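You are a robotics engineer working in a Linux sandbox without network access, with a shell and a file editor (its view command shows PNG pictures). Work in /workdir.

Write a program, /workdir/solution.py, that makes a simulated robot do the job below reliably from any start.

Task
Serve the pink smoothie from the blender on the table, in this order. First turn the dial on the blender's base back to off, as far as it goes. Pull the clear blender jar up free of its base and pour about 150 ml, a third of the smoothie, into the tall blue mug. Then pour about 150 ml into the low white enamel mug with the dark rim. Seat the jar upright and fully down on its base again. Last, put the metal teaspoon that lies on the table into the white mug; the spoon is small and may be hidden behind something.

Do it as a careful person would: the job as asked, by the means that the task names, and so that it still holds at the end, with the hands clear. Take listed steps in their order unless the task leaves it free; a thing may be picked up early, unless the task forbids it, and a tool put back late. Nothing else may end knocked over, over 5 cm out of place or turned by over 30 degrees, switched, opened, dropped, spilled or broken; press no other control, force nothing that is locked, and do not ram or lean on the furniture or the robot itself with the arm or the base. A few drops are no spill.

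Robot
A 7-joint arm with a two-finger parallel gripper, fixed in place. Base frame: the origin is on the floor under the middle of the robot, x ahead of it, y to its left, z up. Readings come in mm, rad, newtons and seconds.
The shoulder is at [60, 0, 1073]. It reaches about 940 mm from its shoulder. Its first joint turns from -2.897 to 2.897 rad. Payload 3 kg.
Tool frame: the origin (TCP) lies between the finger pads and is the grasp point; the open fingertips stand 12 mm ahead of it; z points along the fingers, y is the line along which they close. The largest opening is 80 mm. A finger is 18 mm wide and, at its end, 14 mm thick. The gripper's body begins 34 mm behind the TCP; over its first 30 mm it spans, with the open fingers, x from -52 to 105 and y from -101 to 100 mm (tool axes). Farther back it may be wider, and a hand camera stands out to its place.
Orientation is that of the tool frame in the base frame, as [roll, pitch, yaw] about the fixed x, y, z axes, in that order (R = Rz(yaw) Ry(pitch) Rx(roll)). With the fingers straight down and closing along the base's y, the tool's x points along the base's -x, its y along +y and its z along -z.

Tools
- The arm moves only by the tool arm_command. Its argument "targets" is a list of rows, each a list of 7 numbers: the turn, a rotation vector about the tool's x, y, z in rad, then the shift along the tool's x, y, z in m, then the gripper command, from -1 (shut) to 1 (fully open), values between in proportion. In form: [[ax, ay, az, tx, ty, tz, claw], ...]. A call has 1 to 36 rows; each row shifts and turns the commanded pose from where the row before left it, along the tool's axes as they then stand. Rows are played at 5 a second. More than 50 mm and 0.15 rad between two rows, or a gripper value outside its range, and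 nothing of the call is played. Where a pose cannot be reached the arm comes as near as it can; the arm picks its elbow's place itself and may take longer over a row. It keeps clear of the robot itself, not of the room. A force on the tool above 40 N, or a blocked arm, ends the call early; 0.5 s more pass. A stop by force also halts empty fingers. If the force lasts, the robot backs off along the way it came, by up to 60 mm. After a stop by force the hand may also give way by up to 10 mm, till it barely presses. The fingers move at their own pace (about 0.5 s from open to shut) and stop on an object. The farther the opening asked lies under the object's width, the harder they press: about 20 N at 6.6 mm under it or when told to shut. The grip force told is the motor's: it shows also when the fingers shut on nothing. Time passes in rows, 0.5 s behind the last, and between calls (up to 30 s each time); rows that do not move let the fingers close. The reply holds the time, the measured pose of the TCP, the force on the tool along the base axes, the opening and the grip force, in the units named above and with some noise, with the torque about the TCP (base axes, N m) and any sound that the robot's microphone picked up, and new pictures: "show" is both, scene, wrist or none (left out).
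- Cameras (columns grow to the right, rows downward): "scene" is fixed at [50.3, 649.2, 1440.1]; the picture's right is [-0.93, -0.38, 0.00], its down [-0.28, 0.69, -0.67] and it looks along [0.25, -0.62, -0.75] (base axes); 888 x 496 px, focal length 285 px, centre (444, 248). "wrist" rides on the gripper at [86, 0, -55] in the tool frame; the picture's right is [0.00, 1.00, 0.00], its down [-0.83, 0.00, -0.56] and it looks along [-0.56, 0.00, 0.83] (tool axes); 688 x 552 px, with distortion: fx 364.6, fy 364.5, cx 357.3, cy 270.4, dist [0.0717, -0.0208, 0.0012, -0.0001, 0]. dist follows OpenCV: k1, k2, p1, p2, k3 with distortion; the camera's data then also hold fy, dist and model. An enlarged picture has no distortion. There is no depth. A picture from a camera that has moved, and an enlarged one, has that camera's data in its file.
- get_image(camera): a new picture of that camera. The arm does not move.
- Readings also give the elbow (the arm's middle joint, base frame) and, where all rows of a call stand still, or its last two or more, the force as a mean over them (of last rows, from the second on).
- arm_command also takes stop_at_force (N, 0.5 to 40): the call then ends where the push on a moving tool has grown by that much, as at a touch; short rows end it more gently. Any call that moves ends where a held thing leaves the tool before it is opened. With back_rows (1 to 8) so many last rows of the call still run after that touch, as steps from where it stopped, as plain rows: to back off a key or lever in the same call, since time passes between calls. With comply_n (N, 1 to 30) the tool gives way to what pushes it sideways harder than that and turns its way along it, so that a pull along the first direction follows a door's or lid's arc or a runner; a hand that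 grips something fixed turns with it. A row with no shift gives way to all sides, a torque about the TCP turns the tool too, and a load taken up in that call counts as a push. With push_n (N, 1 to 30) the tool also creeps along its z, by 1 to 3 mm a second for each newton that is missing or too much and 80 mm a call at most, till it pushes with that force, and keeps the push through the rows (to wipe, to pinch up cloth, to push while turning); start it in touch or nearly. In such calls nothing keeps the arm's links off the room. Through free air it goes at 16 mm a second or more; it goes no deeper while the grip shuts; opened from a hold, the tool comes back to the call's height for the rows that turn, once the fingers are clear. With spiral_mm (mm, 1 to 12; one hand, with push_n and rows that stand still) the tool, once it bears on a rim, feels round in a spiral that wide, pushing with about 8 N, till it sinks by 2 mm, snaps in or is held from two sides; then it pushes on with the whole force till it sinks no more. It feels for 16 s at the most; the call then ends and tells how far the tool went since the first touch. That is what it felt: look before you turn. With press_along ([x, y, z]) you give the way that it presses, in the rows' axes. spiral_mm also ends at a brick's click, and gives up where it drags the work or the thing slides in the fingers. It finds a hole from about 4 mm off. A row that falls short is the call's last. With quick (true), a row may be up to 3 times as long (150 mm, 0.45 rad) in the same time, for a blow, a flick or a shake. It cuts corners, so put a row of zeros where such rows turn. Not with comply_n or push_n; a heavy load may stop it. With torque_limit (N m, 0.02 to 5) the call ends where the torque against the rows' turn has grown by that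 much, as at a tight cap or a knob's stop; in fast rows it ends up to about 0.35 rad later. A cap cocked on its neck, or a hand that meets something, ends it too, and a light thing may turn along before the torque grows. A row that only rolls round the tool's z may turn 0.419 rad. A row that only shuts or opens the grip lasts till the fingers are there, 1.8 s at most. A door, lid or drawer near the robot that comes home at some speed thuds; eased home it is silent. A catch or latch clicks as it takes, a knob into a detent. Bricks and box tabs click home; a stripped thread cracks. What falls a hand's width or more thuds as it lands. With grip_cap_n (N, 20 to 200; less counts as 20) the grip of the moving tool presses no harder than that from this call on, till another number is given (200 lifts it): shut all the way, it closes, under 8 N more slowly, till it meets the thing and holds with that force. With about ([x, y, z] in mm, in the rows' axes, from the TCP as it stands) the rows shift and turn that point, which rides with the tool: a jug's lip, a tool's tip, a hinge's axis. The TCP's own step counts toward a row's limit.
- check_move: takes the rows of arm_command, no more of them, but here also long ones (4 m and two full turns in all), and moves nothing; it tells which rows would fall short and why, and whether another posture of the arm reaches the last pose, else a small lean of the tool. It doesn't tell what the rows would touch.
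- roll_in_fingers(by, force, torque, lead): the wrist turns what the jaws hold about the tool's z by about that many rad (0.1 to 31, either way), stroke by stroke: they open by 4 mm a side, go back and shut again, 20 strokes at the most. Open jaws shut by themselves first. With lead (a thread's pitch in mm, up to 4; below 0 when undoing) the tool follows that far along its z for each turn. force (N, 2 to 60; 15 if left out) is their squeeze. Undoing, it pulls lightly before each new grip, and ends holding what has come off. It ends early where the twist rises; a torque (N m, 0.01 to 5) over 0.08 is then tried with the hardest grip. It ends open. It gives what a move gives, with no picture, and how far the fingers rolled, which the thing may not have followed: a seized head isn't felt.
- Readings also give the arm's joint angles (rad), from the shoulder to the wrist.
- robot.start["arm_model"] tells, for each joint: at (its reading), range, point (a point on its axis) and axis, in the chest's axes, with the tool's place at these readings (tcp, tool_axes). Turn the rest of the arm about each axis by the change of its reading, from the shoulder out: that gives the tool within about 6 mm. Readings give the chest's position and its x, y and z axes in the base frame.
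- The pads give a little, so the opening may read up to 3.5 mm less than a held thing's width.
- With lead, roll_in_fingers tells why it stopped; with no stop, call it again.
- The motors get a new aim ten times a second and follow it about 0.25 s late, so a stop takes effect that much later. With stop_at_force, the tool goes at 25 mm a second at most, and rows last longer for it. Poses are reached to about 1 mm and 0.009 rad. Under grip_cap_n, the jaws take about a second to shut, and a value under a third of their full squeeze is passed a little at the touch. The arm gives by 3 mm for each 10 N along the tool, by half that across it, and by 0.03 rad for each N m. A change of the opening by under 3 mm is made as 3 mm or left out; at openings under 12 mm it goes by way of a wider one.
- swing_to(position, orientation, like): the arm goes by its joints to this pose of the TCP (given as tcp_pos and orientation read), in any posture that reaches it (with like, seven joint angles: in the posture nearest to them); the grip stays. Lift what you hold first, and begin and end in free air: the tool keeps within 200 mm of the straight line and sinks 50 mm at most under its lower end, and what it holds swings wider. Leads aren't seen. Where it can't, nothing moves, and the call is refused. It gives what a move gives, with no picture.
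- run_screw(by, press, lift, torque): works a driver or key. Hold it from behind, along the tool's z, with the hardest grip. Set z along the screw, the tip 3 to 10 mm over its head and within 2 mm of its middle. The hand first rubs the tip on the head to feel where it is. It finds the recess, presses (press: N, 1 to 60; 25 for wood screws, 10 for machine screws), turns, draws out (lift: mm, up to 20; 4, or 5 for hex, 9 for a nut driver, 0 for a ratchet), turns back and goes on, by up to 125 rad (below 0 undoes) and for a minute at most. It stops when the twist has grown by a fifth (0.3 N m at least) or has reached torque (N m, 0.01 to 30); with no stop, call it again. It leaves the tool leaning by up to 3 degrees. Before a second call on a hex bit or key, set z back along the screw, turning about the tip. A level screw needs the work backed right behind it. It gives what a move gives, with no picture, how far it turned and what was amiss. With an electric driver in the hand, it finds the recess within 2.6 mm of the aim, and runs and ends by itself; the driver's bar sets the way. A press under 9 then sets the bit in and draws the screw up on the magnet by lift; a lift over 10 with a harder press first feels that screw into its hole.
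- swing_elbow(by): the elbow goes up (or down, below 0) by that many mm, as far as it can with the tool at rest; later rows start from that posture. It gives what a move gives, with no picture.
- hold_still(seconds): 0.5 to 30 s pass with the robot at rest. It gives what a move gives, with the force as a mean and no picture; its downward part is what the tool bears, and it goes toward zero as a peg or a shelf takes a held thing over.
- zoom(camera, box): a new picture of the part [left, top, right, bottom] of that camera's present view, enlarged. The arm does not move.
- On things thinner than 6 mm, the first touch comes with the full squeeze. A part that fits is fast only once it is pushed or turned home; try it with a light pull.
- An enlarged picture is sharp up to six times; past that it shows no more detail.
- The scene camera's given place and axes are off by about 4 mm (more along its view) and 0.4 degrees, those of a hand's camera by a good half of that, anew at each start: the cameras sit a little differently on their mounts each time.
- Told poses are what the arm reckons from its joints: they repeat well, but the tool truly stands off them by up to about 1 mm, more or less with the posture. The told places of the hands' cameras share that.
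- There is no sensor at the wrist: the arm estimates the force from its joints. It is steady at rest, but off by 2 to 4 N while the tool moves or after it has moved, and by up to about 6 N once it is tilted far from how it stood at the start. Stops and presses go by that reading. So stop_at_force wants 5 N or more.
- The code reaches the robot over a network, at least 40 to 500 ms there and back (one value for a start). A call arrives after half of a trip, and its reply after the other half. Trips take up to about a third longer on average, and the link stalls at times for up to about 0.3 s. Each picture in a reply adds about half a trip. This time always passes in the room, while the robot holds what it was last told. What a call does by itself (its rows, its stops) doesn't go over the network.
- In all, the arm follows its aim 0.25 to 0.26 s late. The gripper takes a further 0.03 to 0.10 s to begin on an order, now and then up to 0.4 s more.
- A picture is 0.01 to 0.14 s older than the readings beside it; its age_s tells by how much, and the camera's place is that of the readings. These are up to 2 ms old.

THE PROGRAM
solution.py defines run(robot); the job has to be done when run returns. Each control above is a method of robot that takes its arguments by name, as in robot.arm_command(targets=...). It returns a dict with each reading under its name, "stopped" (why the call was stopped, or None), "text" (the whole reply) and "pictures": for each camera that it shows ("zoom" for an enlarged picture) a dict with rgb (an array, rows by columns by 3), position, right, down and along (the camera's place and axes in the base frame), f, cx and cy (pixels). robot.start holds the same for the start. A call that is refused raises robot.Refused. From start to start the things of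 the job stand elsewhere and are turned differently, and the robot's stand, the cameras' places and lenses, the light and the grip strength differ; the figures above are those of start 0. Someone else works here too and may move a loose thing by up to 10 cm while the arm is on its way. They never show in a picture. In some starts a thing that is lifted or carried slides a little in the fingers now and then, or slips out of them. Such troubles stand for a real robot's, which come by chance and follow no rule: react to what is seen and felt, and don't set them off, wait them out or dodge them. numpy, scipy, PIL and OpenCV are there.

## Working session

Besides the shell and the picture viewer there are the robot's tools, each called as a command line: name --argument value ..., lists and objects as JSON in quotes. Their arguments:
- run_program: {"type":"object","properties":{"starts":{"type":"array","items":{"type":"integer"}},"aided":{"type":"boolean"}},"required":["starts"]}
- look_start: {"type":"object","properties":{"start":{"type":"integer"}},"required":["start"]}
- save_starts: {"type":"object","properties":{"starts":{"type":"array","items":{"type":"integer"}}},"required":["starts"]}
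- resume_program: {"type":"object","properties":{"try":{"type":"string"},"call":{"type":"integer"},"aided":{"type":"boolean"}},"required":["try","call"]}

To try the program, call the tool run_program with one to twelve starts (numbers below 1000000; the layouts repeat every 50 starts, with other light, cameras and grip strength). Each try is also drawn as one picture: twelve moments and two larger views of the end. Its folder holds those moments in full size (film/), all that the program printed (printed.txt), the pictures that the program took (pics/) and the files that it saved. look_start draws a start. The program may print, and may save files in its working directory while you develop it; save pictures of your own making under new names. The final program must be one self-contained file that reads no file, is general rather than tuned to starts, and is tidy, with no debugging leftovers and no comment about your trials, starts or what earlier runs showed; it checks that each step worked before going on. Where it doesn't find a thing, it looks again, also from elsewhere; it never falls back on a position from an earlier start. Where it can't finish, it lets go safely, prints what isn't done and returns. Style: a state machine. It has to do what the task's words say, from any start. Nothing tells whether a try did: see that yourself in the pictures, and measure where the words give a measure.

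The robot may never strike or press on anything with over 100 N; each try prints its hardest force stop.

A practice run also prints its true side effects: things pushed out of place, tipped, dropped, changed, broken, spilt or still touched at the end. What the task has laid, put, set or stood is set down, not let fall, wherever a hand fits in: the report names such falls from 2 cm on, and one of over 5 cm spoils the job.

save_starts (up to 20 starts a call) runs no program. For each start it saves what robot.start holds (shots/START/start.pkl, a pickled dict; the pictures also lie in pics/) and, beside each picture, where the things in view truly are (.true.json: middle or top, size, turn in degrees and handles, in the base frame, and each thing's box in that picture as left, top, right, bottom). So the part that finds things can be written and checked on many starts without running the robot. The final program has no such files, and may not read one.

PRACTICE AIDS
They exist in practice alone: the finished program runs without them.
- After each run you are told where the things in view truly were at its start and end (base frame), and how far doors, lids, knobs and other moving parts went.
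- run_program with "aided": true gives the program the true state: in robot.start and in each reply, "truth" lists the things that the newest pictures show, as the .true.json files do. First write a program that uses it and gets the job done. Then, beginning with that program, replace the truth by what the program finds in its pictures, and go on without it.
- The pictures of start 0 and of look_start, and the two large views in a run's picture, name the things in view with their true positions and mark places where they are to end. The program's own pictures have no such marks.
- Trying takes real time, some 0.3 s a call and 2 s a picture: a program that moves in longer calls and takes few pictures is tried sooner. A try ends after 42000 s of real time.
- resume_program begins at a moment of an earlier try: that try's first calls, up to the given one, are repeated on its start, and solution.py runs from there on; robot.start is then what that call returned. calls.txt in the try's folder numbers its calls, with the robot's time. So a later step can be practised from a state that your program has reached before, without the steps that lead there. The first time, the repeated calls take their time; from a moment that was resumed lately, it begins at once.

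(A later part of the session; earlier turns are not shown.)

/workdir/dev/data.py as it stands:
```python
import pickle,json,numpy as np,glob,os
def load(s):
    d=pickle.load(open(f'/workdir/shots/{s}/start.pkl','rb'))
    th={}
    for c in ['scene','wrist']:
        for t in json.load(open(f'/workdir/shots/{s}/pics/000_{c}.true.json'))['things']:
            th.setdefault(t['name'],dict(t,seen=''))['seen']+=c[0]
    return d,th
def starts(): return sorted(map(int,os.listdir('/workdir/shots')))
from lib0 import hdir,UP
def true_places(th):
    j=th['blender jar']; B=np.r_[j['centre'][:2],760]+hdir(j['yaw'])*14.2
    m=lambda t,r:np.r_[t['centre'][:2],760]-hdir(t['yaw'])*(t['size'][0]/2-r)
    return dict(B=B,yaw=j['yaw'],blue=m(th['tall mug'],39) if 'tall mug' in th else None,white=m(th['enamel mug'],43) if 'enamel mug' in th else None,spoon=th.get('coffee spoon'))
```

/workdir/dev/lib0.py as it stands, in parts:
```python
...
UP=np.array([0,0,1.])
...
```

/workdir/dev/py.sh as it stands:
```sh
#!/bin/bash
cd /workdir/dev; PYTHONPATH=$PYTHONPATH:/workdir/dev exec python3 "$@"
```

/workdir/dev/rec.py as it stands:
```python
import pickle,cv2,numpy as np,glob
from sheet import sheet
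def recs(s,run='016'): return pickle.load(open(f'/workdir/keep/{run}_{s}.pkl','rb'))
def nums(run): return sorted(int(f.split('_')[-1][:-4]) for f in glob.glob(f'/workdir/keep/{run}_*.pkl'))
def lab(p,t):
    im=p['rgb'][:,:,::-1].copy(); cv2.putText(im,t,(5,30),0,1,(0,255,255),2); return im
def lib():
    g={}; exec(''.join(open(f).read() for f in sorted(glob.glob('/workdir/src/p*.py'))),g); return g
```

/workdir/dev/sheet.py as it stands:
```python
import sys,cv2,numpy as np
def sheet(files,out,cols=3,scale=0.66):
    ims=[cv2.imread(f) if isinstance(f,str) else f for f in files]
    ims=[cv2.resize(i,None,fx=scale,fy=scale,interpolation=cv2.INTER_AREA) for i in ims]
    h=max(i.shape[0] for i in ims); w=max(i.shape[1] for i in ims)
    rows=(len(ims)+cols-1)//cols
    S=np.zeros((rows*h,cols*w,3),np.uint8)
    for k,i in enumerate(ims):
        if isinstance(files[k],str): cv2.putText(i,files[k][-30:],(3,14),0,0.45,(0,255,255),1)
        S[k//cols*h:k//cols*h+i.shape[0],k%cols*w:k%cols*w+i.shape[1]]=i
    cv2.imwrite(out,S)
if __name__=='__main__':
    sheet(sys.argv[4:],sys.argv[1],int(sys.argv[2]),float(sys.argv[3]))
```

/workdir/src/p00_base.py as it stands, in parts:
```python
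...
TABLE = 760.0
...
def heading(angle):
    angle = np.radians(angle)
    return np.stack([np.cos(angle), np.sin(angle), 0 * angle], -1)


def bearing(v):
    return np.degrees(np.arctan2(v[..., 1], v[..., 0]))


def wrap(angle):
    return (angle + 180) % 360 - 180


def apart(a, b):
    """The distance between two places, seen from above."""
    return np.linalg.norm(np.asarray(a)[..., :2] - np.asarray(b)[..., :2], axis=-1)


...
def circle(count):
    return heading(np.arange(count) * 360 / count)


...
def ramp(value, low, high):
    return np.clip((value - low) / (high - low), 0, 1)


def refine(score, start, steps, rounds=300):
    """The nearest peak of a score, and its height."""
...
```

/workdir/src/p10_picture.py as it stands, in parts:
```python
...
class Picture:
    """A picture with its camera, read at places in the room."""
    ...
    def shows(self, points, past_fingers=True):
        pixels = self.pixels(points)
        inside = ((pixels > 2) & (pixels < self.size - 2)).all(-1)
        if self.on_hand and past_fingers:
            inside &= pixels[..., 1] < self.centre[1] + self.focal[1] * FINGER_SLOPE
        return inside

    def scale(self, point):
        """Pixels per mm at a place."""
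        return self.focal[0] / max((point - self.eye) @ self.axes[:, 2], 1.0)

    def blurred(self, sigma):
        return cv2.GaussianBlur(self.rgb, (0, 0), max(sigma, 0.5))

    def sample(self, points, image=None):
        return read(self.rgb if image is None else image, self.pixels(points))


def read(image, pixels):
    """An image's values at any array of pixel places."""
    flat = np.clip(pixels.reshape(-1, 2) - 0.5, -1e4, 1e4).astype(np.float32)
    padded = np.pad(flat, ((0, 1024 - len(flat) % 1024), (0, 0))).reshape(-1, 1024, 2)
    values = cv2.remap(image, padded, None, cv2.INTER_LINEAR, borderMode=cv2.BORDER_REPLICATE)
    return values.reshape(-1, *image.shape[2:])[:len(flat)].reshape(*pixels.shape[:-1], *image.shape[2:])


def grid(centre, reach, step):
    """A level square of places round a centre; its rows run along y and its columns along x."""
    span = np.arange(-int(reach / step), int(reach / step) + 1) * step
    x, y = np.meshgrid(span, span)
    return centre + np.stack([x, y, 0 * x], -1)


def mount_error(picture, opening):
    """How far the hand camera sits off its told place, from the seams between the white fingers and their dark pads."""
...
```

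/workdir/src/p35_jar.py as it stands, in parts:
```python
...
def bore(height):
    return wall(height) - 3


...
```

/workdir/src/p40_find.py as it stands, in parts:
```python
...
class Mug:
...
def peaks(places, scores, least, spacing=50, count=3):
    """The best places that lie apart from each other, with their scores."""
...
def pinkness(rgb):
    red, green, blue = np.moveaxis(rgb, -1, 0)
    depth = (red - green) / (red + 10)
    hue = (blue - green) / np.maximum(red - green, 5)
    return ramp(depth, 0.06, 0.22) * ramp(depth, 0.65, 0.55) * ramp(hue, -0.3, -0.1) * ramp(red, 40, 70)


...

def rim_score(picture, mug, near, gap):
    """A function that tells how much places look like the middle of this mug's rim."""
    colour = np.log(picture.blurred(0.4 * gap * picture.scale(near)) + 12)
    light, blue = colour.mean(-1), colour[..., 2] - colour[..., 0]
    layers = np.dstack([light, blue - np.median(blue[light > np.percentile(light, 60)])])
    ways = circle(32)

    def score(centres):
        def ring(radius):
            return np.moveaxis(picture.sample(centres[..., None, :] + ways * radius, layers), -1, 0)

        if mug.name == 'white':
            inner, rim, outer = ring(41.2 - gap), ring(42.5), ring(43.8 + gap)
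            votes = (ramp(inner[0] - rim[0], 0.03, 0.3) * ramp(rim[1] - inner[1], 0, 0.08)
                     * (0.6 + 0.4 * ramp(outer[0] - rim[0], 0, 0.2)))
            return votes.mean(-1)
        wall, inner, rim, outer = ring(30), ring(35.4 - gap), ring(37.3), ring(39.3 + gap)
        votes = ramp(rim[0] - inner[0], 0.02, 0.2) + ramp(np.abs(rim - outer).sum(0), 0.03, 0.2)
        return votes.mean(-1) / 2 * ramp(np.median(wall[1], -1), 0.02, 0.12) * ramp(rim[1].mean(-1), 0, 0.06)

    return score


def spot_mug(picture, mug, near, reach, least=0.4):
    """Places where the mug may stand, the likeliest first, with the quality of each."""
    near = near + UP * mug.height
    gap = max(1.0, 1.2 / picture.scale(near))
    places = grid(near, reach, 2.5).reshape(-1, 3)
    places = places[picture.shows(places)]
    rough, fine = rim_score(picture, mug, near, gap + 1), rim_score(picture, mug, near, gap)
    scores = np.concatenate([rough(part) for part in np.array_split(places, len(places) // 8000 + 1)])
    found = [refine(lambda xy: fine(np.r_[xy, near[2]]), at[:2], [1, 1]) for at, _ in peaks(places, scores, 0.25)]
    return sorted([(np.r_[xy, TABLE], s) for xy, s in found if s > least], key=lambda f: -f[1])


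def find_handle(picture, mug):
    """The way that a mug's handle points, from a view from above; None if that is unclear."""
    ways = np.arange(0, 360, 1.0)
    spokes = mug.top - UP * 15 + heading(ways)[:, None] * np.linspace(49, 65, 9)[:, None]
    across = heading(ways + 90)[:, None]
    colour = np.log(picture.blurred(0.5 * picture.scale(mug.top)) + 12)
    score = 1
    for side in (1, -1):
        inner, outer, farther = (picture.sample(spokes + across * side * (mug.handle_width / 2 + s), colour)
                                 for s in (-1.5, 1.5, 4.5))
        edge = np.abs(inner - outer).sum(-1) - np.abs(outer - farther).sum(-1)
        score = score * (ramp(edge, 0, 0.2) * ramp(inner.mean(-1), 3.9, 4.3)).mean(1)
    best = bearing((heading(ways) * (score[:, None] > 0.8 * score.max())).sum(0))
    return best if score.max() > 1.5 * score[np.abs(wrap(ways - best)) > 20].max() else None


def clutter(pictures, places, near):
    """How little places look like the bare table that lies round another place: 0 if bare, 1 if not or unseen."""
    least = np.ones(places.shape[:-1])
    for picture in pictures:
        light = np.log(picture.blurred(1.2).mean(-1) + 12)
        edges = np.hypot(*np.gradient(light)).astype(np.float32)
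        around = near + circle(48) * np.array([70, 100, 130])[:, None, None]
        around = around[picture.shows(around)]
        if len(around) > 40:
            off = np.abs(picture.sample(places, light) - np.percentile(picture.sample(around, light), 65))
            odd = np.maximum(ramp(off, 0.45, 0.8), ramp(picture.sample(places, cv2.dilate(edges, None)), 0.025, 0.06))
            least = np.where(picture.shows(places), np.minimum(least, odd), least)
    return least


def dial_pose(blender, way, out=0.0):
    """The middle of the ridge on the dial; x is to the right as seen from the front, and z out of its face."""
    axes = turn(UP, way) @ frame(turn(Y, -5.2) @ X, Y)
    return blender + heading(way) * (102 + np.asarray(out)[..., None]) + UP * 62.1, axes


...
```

View /workdir/tmp/a.jpg

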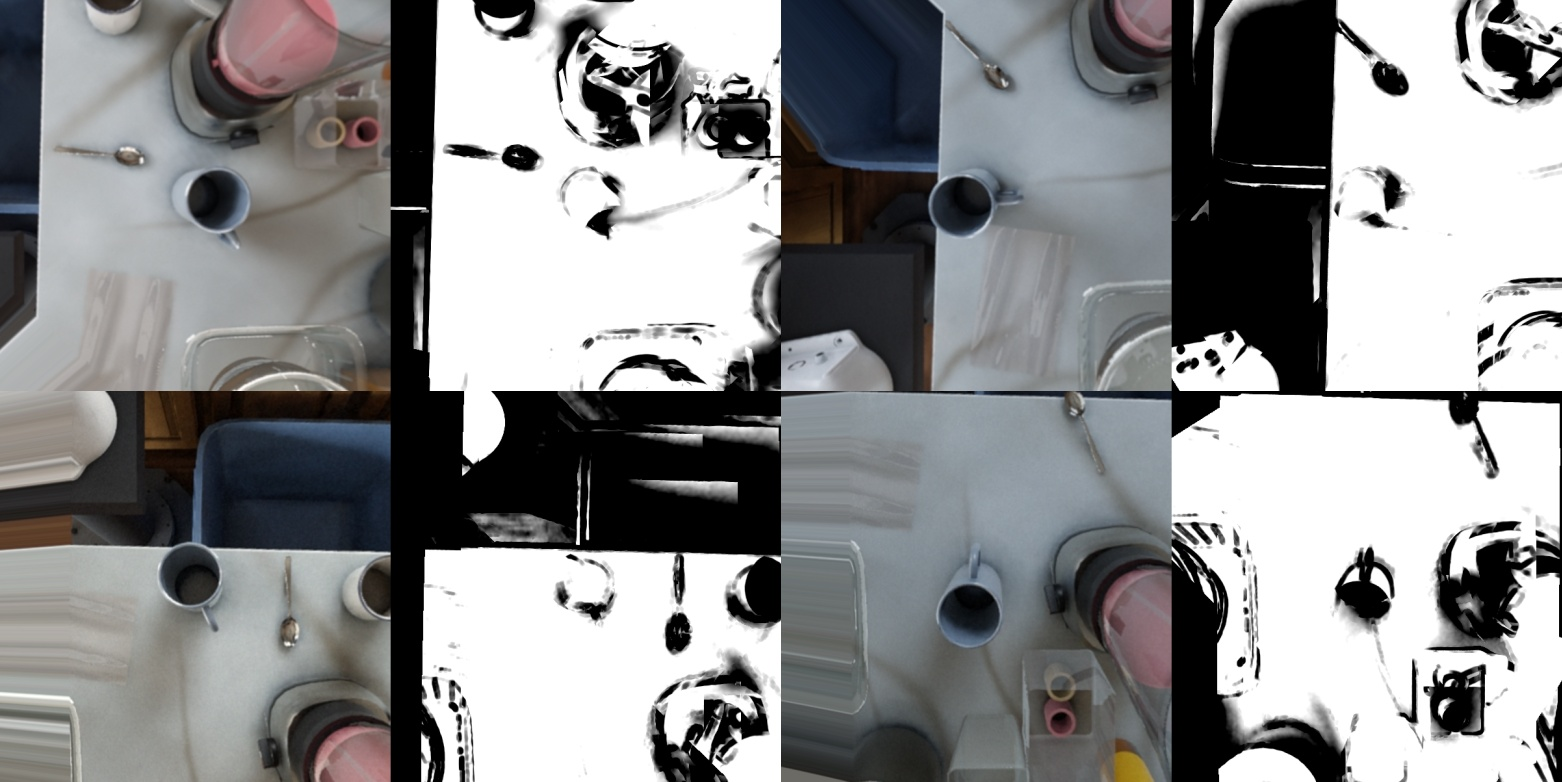

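```bash
cd /workdir; python3 - <<'E'
p='src/p40_find.py'; s=open(p).read()
a=s.index("def rim_score"); b=s.index("def find_handle")
s=s[:a]+'''def rim_score(picture, mug, near, gap):
    """A function that tells how much places look like the middle of this mug's rim."""
    colour = np.log(picture.blurred(0.4 * gap * picture.scale(near)) + 12)
    light, blue = colour.mean(-1), colour[..., 2] - colour[..., 0]
    layers = np.dstack([light, blue - np.median(blue[light > np.percentile(light, 60)])])
    ways = circle(40)

    def step(contrast):
        return np.maximum(contrast, 0) / (np.abs(contrast) + 0.08)

    def score(centres):
        def ring(radius):
            return np.moveaxis(picture.sample(centres[..., None, :] + ways * radius, layers), -1, 0)

        if mug.name == 'white':
            inner, rim, outer = ring(41.2 - gap), ring(42.5), ring(43.8 + gap)
            votes = step(inner[0] - rim[0]) * (0.6 + 0.4 * step(outer[0] - rim[0]))
            return (votes * (0.5 + 0.5 * ramp(rim[1] - inner[1], 0, 0.08))).mean(-1)
        wall, inner, rim, outer = ring(30), ring(35.6 - gap), ring(35.6 + gap), ring(39 + gap)
        votes = 0.7 * step(rim[0] - inner[0]) + 0.3 * step(np.abs(rim - outer).sum(0))
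        return votes.mean(-1) * ramp(np.median(wall[1], -1), 0.02, 0.12) * ramp(rim[1].mean(-1), -0.02, 0.04)

    return score


def spot_mug(picture, mug, near, reach, least=0.3):
    """Places where the mug may stand, the likeliest first, with the quality of each."""
    near = near + UP * mug.height
    gap = max(0.8, 1.2 / picture.scale(near))
    places = grid(near, reach, 2.5).reshape(-1, 3)
    places = places[picture.shows(places)]
    rough, fine = rim_score(picture, mug, near, gap + 1), rim_score(picture, mug, near, gap)
    scores = np.concatenate([rough(part) for part in np.array_split(places, len(places) // 8000 + 1)])
    found = [refine(lambda xy: fine(np.r_[xy, near[2]]), at[:2], [1, 1]) for at, _ in peaks(places, scores, 0.15)]
    return sorted([(np.r_[xy, TABLE], s) for xy, s in found if s > least], key=lambda f: -f[1])


'''+s[b:]
s=s.replace("ramp(inner.mean(-1), 3.9, 4.3)","ramp(inner.mean(-1), 3.5, 3.9)")
a=s.index("def clutter"); b=s.index("def dial_pose")
s=s[:a]+'''def clutter(pictures, places, near):
    """How little places look like the bare table that lies round another place: 0 if bare, 1 if not or unseen."""
    total, views = np.full((2, *places.shape[:-1]), 0.01)
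    for picture in pictures:
        light = np.log(picture.blurred(1.2).mean(-1) + 12)
        edges = cv2.dilate(np.hypot(*np.gradient(light)).astype(np.float32), None)
        around = near + circle(48) * np.array([70, 100, 130])[:, None, None]
        around = around[picture.shows(around)]
        if len(around) > 40:
            off = np.abs(picture.sample(places, light) - np.percentile(picture.sample(around, light), 65))
            odd = np.maximum(ramp(off, 0.45, 0.8), ramp(picture.sample(places, edges), 0.025, 0.06))
            total, views = total + odd * picture.shows(places), views + picture.shows(places)
    return total / views


'''+s[b:]
open(p,'w').write(s)
E
cd dev; cat > v9.py <<'E'
from rec import *
globals().update(lib())
from data import true_places
np.set_printoptions(suppress=True,precision=1,linewidth=200)
MUGS=(Mug('blue',125,39,10),Mug('white',80,43,12.6))
fm=lambda f,t:' '.join(f'{apart(a,t):.0f}/{q:.2f}' for a,q in f[:2])
for s in nums('017'):
    D={t:(p,T) for t,p,T in recs(s,'017')}; T=D['scene'][1]; L=true_places(T); E=mount_error(Picture(D['over0'][0]),80)
    P=lambda t:Picture(D[t][0],True,E); o=f'{s:2d}'
    for mug in MUGS:
        f=spot_mug(P(mug.name+'z'),mug,L[mug.name],60); mug.at=f[0][0]; h=find_handle(P(mug.name+'z'),mug); th=T['tall mug' if mug.name=='blue' else 'enamel mug']['yaw']
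        g=spot_mug(P('over-65' if mug.name=='white' else 'over0'),mug,L['B'],480,.2)
        o+=f' | {mug.name} {(f[0][0]-L[mug.name])[:2]} {f[0][1]:.2f} h {"-" if h is None else round(wrap(h-th))} over {fm(g,L[mug.name])}'
    print(o)
M=pickle.load(open('/workdir/keep/mount.pk','rb'))
tr=dict(blue=np.array([344,291,760.]),white=np.array([321,636,760.]))
for s in (0,50,100,150,300,350):
    D={t:p for t,p,_ in recs(s)}; o=f'{s:3d}'
    for t,k in (('blue ready',0),('blue back',0),('over white',0),('over white',1),('white ready',1),('white back',1)):
        mug=MUGS[k]; o+=f' | {t} {k} '+fm(spot_mug(Picture(D[t],True,M[s]),mug,tr[mug.name],110,.1),tr[mug.name])
    print(o)
E
./py.sh v9.py
```

```text
 1 | blue [ 0.1 -0.5] 0.78 h 2 over 2/0.81 249/0.46 | white [0.2 0.7] 0.90 h 0 over 1/0.57 331/0.21
 2 | blue [0.4 1.3] 0.84 h 0 over 2/0.84 139/0.47 | white [0.2 0.3] 0.88 h 0 over 1/0.45 453/0.21
 3 | blue [0.2 0.5] 0.83 h 0 over 2/0.77 323/0.48 | white [ 1.9 -1.3] 0.85 h 0 over 1/0.57 185/0.21
 4 | blue [1.1 0.3] 0.85 h 0 over 4/0.77 335/0.51 | white [2.5 1.6] 0.89 h 0 over 4/0.50 494/0.25
 5 | blue [-0.2  2.3] 0.85 h - over 4/0.85 109/0.46 | white [-1.2 -0.5] 0.87 h -2 over 1/0.61 386/0.23
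 7 | blue [ 1.2 -0. ] 0.82 h 0 over 1/0.83 346/0.48 | white [ 2.  -1.7] 0.90 h 0 over 2/0.54 280/0.23
11 | blue [-2.5  0.3] 0.79 h - over 2/0.85 145/0.45 | white [ 2.2 -2. ] 0.89 h 0 over 3/0.55
12 | blue [ 1.3 -1. ] 0.85 h - over 2/0.86 74/0.56 | white [1.7 1.5] 0.89 h 1 over 4/0.71 336/0.23
13 | blue [0.7 4.2] 0.78 h - over 0/0.81 304/0.48 | white [ 2.6 -0.1] 0.89 h 1 over 1/0.61 504/0.25
19 | blue [ 2.6 -2.3] 0.53 h 0 over 5/0.75 240/0.45 | white [-0.1 -0.2] 0.89 h -1 over 2/0.47
22 | blue [0.1 0.5] 0.77 h 0 over 1/0.79 339/0.49 | white [-0.2 -1.2] 0.88 h -2 over 1/0.63 327/0.24
29 | blue [ 0.2 -1.6] 0.84 h - over 0/0.82 277/0.47 | white [0.  1.7] 0.89 h 0 over 3/0.74
  0 | blue ready 0  | blue back 0  | over white 0  | over white 1  | white ready 1 1/0.36 106/0.14 | white back 1 1/0.54 126/0.17
 50 | blue ready 0 1/0.25 | blue back 0  | over white 0 4/0.61 51/0.29 | over white 1  | white ready 1 1/0.41 108/0.14 | white back 1 1/0.45 128/0.15
100 | blue ready 0  | blue back 0  | over white 0  | over white 1  | white ready 1 2/0.35 | white back 1 2/0.44
150 | blue ready 0 2/0.21 | blue back 0  | over white 0 1/0.57 | over white 1  | white ready 1 2/0.25 | white back 1 2/0.32 112/0.15
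300 | blue ready 0  | blue back 0  | over white 0 23/0.17 | over white 1  | white ready 1 2/0.30 | white back 1 2/0.40 135/0.14
350 | blue ready 0 1/0.20 | blue back 0  | over white 0 29/0.30 24/0.18 | over white 1  | white ready 1 3/0.40 111/0.16 | white back 1 3/0.42 65/0.16
```

```bash
cd /workdir/dev; cat > /tmp/t.py <<'E'
from rec import *
globals().update(lib())
from data import true_places
np.set_printoptions(suppress=True,precision=2,linewidth=200)
MUGS=(Mug('blue',125,39,10),Mug('white',80,43,12.6))
def sc(picture,mug,var):
    ways = np.arange(0, 360, 1.0)
    spokes = mug.top - UP * 15 + heading(ways)[:, None] * np.linspace(49, 65, 9)[:, None]
    across = heading(ways + 90)[:, None]
    colour = np.log(picture.blurred(0.5 * picture.scale(mug.top)) + 12)
    S=lambda s:picture.sample(spokes+across*s,colour); w=mug.handle_width/2
    score=1
    for side in (1,-1):
        inner,outer,far=(S(side*(w+s)) for s in (-1.5,1.5,4.5))
        if var==0: edge=np.abs(inner-outer).sum(-1)-np.abs(outer-far).sum(-1)
        if var>=1:
            edge=np.max([np.abs(S(side*(w-d))-outer).sum(-1) for d in (1,2,3.5)],0)-np.abs(outer-far).sum(-1)
        score=score*(ramp(edge,0,.2)*(ramp(inner.mean(-1),3.5,3.9) if var<2 else 1)*(ramp(np.minimum(outer,far).mean(-1),3.9,4.3) if var==3 else 1)).mean(1)
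    best = bearing((heading(ways) * (score[:, None] > 0.8 * score.max())).sum(0))
    return best,score.max(),score[np.abs(wrap(ways - best)) > 20].max()
for s in nums('017'):
    R=recs(s,'017'); D={t:(p,T) for t,p,T in R}; T=D['scene'][1]; L=true_places(T); E=mount_error(Picture(D['over0'][0]),80); o=f'{s:2d}'
    for n in ('tall mug','enamel mug','coffee spoon'):
        c=np.array([T[n]['centre'] for _,_,T in R if n in T]); 
        if np.ptp(c,axis=0).max()>2: print('MOVED',s,n,c)
    for mug in MUGS:
        P=Picture(D[mug.name+'z'][0],True,E); mug.at=spot_mug(P,mug,L[mug.name],60)[0][0]; th=T['tall mug' if mug.name=='blue' else 'enamel mug']['yaw']
        for var in (0,1,3): b,m,m2=sc(P,mug,var); o+=f' | {wrap(b-th):4.0f} {m:.2f} {m2:.2f}'
    print(o)
E
./py.sh /tmp/t.py
```

```text
 1 |    2 0.85 0.10 |    2 1.00 0.38 |    2 1.00 0.36 |    0 0.81 0.02 |    0 0.96 0.27 |    0 0.96 0.27
 2 |   -0 0.88 0.14 |   -2 1.00 0.34 |   -2 1.00 0.34 |    0 0.96 0.18 |  -43 1.00 1.00 |  -43 1.00 1.00
 3 |    0 0.82 0.36 |   -7 1.00 0.81 |   -7 1.00 0.81 |   -0 0.78 0.20 |   -0 0.92 0.39 |   -0 0.92 0.39
 4 |    0 0.72 0.41 |   -4 1.00 0.83 |   -4 1.00 0.83 |    0 0.84 0.50 |   12 1.00 0.89 |    2 1.00 0.45
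 5 |   84 0.97 0.97 |    9 1.00 0.89 |    1 1.00 0.32 |   -2 0.86 0.16 |   -2 1.00 0.46 |   -2 1.00 0.46
 7 |    0 1.00 0.04 |   -1 1.00 0.33 |   -1 1.00 0.33 |    0 0.80 0.27 |  -16 1.00 0.82 |  -16 1.00 0.82
11 |    0 0.41 0.29 |  -27 0.82 0.82 |  -27 0.82 0.82 |    0 0.75 0.08 |    0 1.00 0.52 |    0 1.00 0.52
12 |    1 1.00 0.79 |   18 1.00 0.91 |    2 1.00 0.41 |    1 0.88 0.12 |    1 0.99 0.37 |    1 0.99 0.37
13 |  -87 0.44 0.44 |  -17 0.88 0.78 |  -17 0.88 0.78 |    1 0.94 0.20 |    3 1.00 0.75 |    3 1.00 0.75
19 |    0 1.00 0.27 |    3 1.00 0.88 |    3 1.00 0.88 |   -1 0.86 0.03 |   -1 0.94 0.20 |   -1 0.94 0.20
22 |   -0 1.00 0.11 |   -2 1.00 0.58 |   -0 1.00 0.58 |   -2 0.99 0.18 |   -2 1.00 0.34 |   -2 1.00 0.25
29 |    2 0.85 0.63 |   28 1.00 1.00 |   28 1.00 1.00 |    0 0.95 0.16 |    0 1.00 0.26 |    0 1.00 0.25
```

```bash
cd /workdir/dev; python3 - <<'E'
s=open('/tmp/t.py').read()
a=s.index("    colour = np.log"); b=s.index("    best = bearing")
s=s[:a]+'''    colour = picture.blurred(0.5 * picture.scale(mug.top)); colour=colour/np.percentile(colour,70,axis=(0,1))
    S=lambda s:picture.sample(spokes+across*s,colour); w=mug.handle_width/2
    score=1
    for side in (1,-1):
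        inner,outer,far=(S(side*(w+s)) for s in ((-1.5,1.5,4.5) if var<3 else (-1.2,1.2,3.6)))
        edge=np.abs(inner-outer).sum(-1)-(1 if var==0 else 2)*np.abs(outer-far).sum(-1)
        score=score*(np.sqrt(ramp(edge,0.02,.5))*ramp(S(0).mean(-1),.3,.45)).mean(1)
'''+s[b:]
open('/tmp/t.py','w').write(s)
E
./py.sh /tmp/t.py
```

```text
 1 |    2 0.70 0.07 |    2 0.58 0.05 |    1 0.56 0.02 |    0 0.72 0.01 |    0 0.66 0.00 |    0 0.61 0.00
 2 |   -0 0.76 0.07 |   -0 0.66 0.05 |   -0 0.56 0.03 |    0 0.76 0.05 |    0 0.68 0.02 |    0 0.48 0.01
 3 |    0 0.76 0.11 |    0 0.69 0.03 |    0 0.65 0.01 |   -0 0.65 0.05 |   -1 0.57 0.02 |   -0 0.48 0.02
 4 |    0 0.55 0.11 |    0 0.43 0.03 |   -0 0.35 0.01 |    0 0.65 0.41 |    0 0.38 0.10 |    1 0.19 0.03
 5 |   84 0.95 0.95 |   10 0.89 0.73 |   -0 0.89 0.71 |   -2 0.76 0.05 |   -2 0.53 0.02 |   -3 0.36 0.02
 7 |    0 0.89 0.03 |    0 0.84 0.01 |    0 0.84 0.00 |    0 0.57 0.06 |    0 0.44 0.03 |    0 0.51 0.01
11 |    0 0.29 0.14 |    0 0.14 0.06 |    1 0.19 0.03 |    0 0.55 0.04 |    0 0.44 0.01 |    1 0.35 0.02
12 |    8 0.89 0.80 |    0 0.86 0.53 |    1 0.89 0.41 |    1 0.78 0.05 |    1 0.66 0.02 |    1 0.63 0.04
13 |   -1 0.30 0.14 |   -1 0.20 0.02 |   -1 0.40 0.01 |    1 0.70 0.08 |    1 0.60 0.05 |    1 0.62 0.04
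19 |    0 0.94 0.09 |    0 0.90 0.00 |    0 0.93 0.00 |   -1 0.72 0.01 |   -1 0.62 0.00 |   -1 0.32 0.00
22 |   -0 0.98 0.07 |   -0 0.91 0.02 |   -0 0.90 0.01 |   -2 0.81 0.06 |   -1 0.70 0.04 |   -1 0.55 0.06
29 |    2 0.69 0.21 |    1 0.63 0.04 |    1 0.47 0.01 |    0 0.76 0.03 |    0 0.72 0.03 |    0 0.66 0.02
```

```bash
cd /workdir; python3 - <<'E'
p='src/p40_find.py'; s=open(p).read()
a=s.index("def find_handle"); b=s.index("def clutter")
s=s[:a]+'''def find_handle(picture, mug):
    """The way that a mug's handle points, from a view from above; None if that is unclear."""
    ways = np.arange(0, 360, 1.0)
    colour = picture.blurred(0.5 * picture.scale(mug.top))
    colour = colour / np.percentile(colour, 70, axis=(0, 1))

    def bar(radii):
        spokes, across = mug.top - UP * 15 + heading(ways)[:, None] * radii[:, None], heading(ways + 90)[:, None]
        score = 1
        for side in (1, -1):
            inner, outer, farther = (picture.sample(spokes + across * side * (mug.handle_width / 2 + s), colour)
                                     for s in (-1.2, 1.2, 3.6))
            edge = np.abs(inner - outer).sum(-1) - 2 * np.abs(outer - farther).sum(-1)
            score = score * (np.sqrt(ramp(edge, 0.02, 0.5)) * ramp(picture.sample(spokes, colour).mean(-1), 0.3, 0.45)).mean(1)
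        return score

    score = np.maximum(bar(np.linspace(49, 65, 9)) - bar(np.linspace(78, 90, 7)), 0)
    best = bearing((heading(ways) * (score[:, None] >= 0.8 * score.max())).sum(0))
    return best if score.max() > 0.05 + 1.5 * score[np.abs(wrap(ways - best)) > 20].max() else None


'''+s[b:]
open(p,'w').write(s)
E
cd dev; ./py.sh v9.py | head -12 | cut -c1-130
cat > /tmp/t.py <<'E'
from rec import *
globals().update(lib())
np.set_printoptions(suppress=True,precision=1,linewidth=200)
for s in (0,50,100,150,200,250,300,350):
    D={t:p for t,p,_ in recs(s)}; M=pickle.load(open('/workdir/keep/mount.pk','rb'))
    P=Picture(D['level0'],True,M[s]); B=np.array([490,500,760.])
    pink=pinkness(P.blurred(2)); ways=heading(bearing(B-P.eye)+np.linspace(-60,60,13)); lv=np.arange(55,80,.25)
    pr=np.array([P.sample(B+UP*(135+l)+ways*bore(l),pink).mean() for l in lv])
    print(s,'level',lv[np.argmin(np.abs(pr-pr[0]/2))])
z=np.arange(0,223,1.)+.5; x=np.arange(-75,75,1.)+.5; Z,Xx=np.meshgrid(z,x); W=2*np.sqrt(np.maximum(bore(Z)**2-Xx**2,0))/1000
for fl in (10,14,18):
    print('floor',fl,'V(67)',W[(Z>fl)&(Z<67)].sum().round(),'V(68)',W[(Z>fl)&(Z<68)].sum().round())
    for head in (-2,0,2,4):
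        cap=lambda t:W[(Z>fl)&(((Z-223)*np.cos(np.radians(t))-(Xx-bore(np.minimum(223,223)))*np.sin(np.radians(t)))<head)].sum()
        print('  head',head,np.array([cap(t) for t in (68,70,72,74,74.7,75.5,78,79.2,80)]).round())
E
./py.sh /tmp/t.py
```

```text
 1 | blue [ 0.1 -0.5] 0.78 h 1 over 2/0.81 249/0.46 | white [0.2 0.7] 0.90 h 0 over 1/0.57 331/0.21
 2 | blue [0.4 1.3] 0.84 h 0 over 2/0.84 139/0.47 | white [0.2 0.3] 0.88 h 0 over 1/0.45 453/0.21
 3 | blue [0.2 0.5] 0.83 h 0 over 2/0.77 323/0.48 | white [ 1.9 -1.3] 0.85 h 0 over 1/0.57 185/0.21
 4 | blue [1.1 0.3] 0.85 h 0 over 4/0.77 335/0.51 | white [2.5 1.6] 0.89 h 1 over 4/0.50 494/0.25
 5 | blue [-0.2  2.3] 0.85 h - over 4/0.85 109/0.46 | white [-1.2 -0.5] 0.87 h -3 over 1/0.61 386/0.23
 7 | blue [ 1.2 -0. ] 0.82 h 0 over 1/0.83 346/0.48 | white [ 2.  -1.7] 0.90 h 0 over 2/0.54 280/0.23
11 | blue [-2.5  0.3] 0.79 h 1 over 2/0.85 145/0.45 | white [ 2.2 -2. ] 0.89 h 1 over 3/0.55
12 | blue [ 1.3 -1. ] 0.85 h 1 over 2/0.86 74/0.56 | white [1.7 1.5] 0.89 h 1 over 4/0.71 336/0.23
13 | blue [0.7 4.2] 0.78 h -1 over 0/0.81 304/0.48 | white [ 2.6 -0.1] 0.89 h 1 over 1/0.61 504/0.25
19 | blue [ 2.6 -2.3] 0.53 h 0 over 5/0.75 240/0.45 | white [-0.1 -0.2] 0.89 h -1 over 2/0.47
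22 | blue [0.1 0.5] 0.77 h 0 over 1/0.79 339/0.49 | white [-0.2 -1.2] 0.88 h -1 over 1/0.63 327/0.24
29 | blue [ 0.2 -1.6] 0.84 h 1 over 0/0.82 277/0.47 | white [0.  1.7] 0.89 h 0 over 3/0.74
0 level 66.75
50 level 67.75
100 level 66.25
150 level 68.0
200 level 67.5
250 level 66.0
300 level 66.25
350 level 65.25
floor 10 V(67) 518.0 V(68) 528.0
  head -2 [502. 412. 327. 249. 223. 194. 114.  81.  61.]
  head 0 [543. 450. 362. 280. 254. 224. 139. 103.  81.]
  head 2 [585. 491. 401. 316. 288. 257. 166. 128. 104.]
  head 4 [629. 533. 441. 353. 324. 292. 198. 157. 131.]
floor 14 V(67) 488.0 V(68) 498.0
  head -2 [483. 396. 314. 239. 214. 186. 109.  78.  59.]
  head 0 [522. 433. 348. 270. 244. 215. 133.  99.  78.]
  head 2 [564. 473. 386. 304. 277. 247. 160. 123. 101.]
  head 4 [607. 514. 425. 341. 313. 282. 191. 152. 127.]
floor 18 V(67) 457.0 V(68) 467.0
  head -2 [463. 379. 301. 228. 205. 178. 105.  74.  56.]
  head 0 [502. 416. 334. 259. 234. 206. 128.  95.  75.]
  head 2 [543. 455. 371. 293. 267. 238. 154. 119.  97.]
  head 4 [585. 495. 409. 328. 302. 272. 184. 147. 123.]
```

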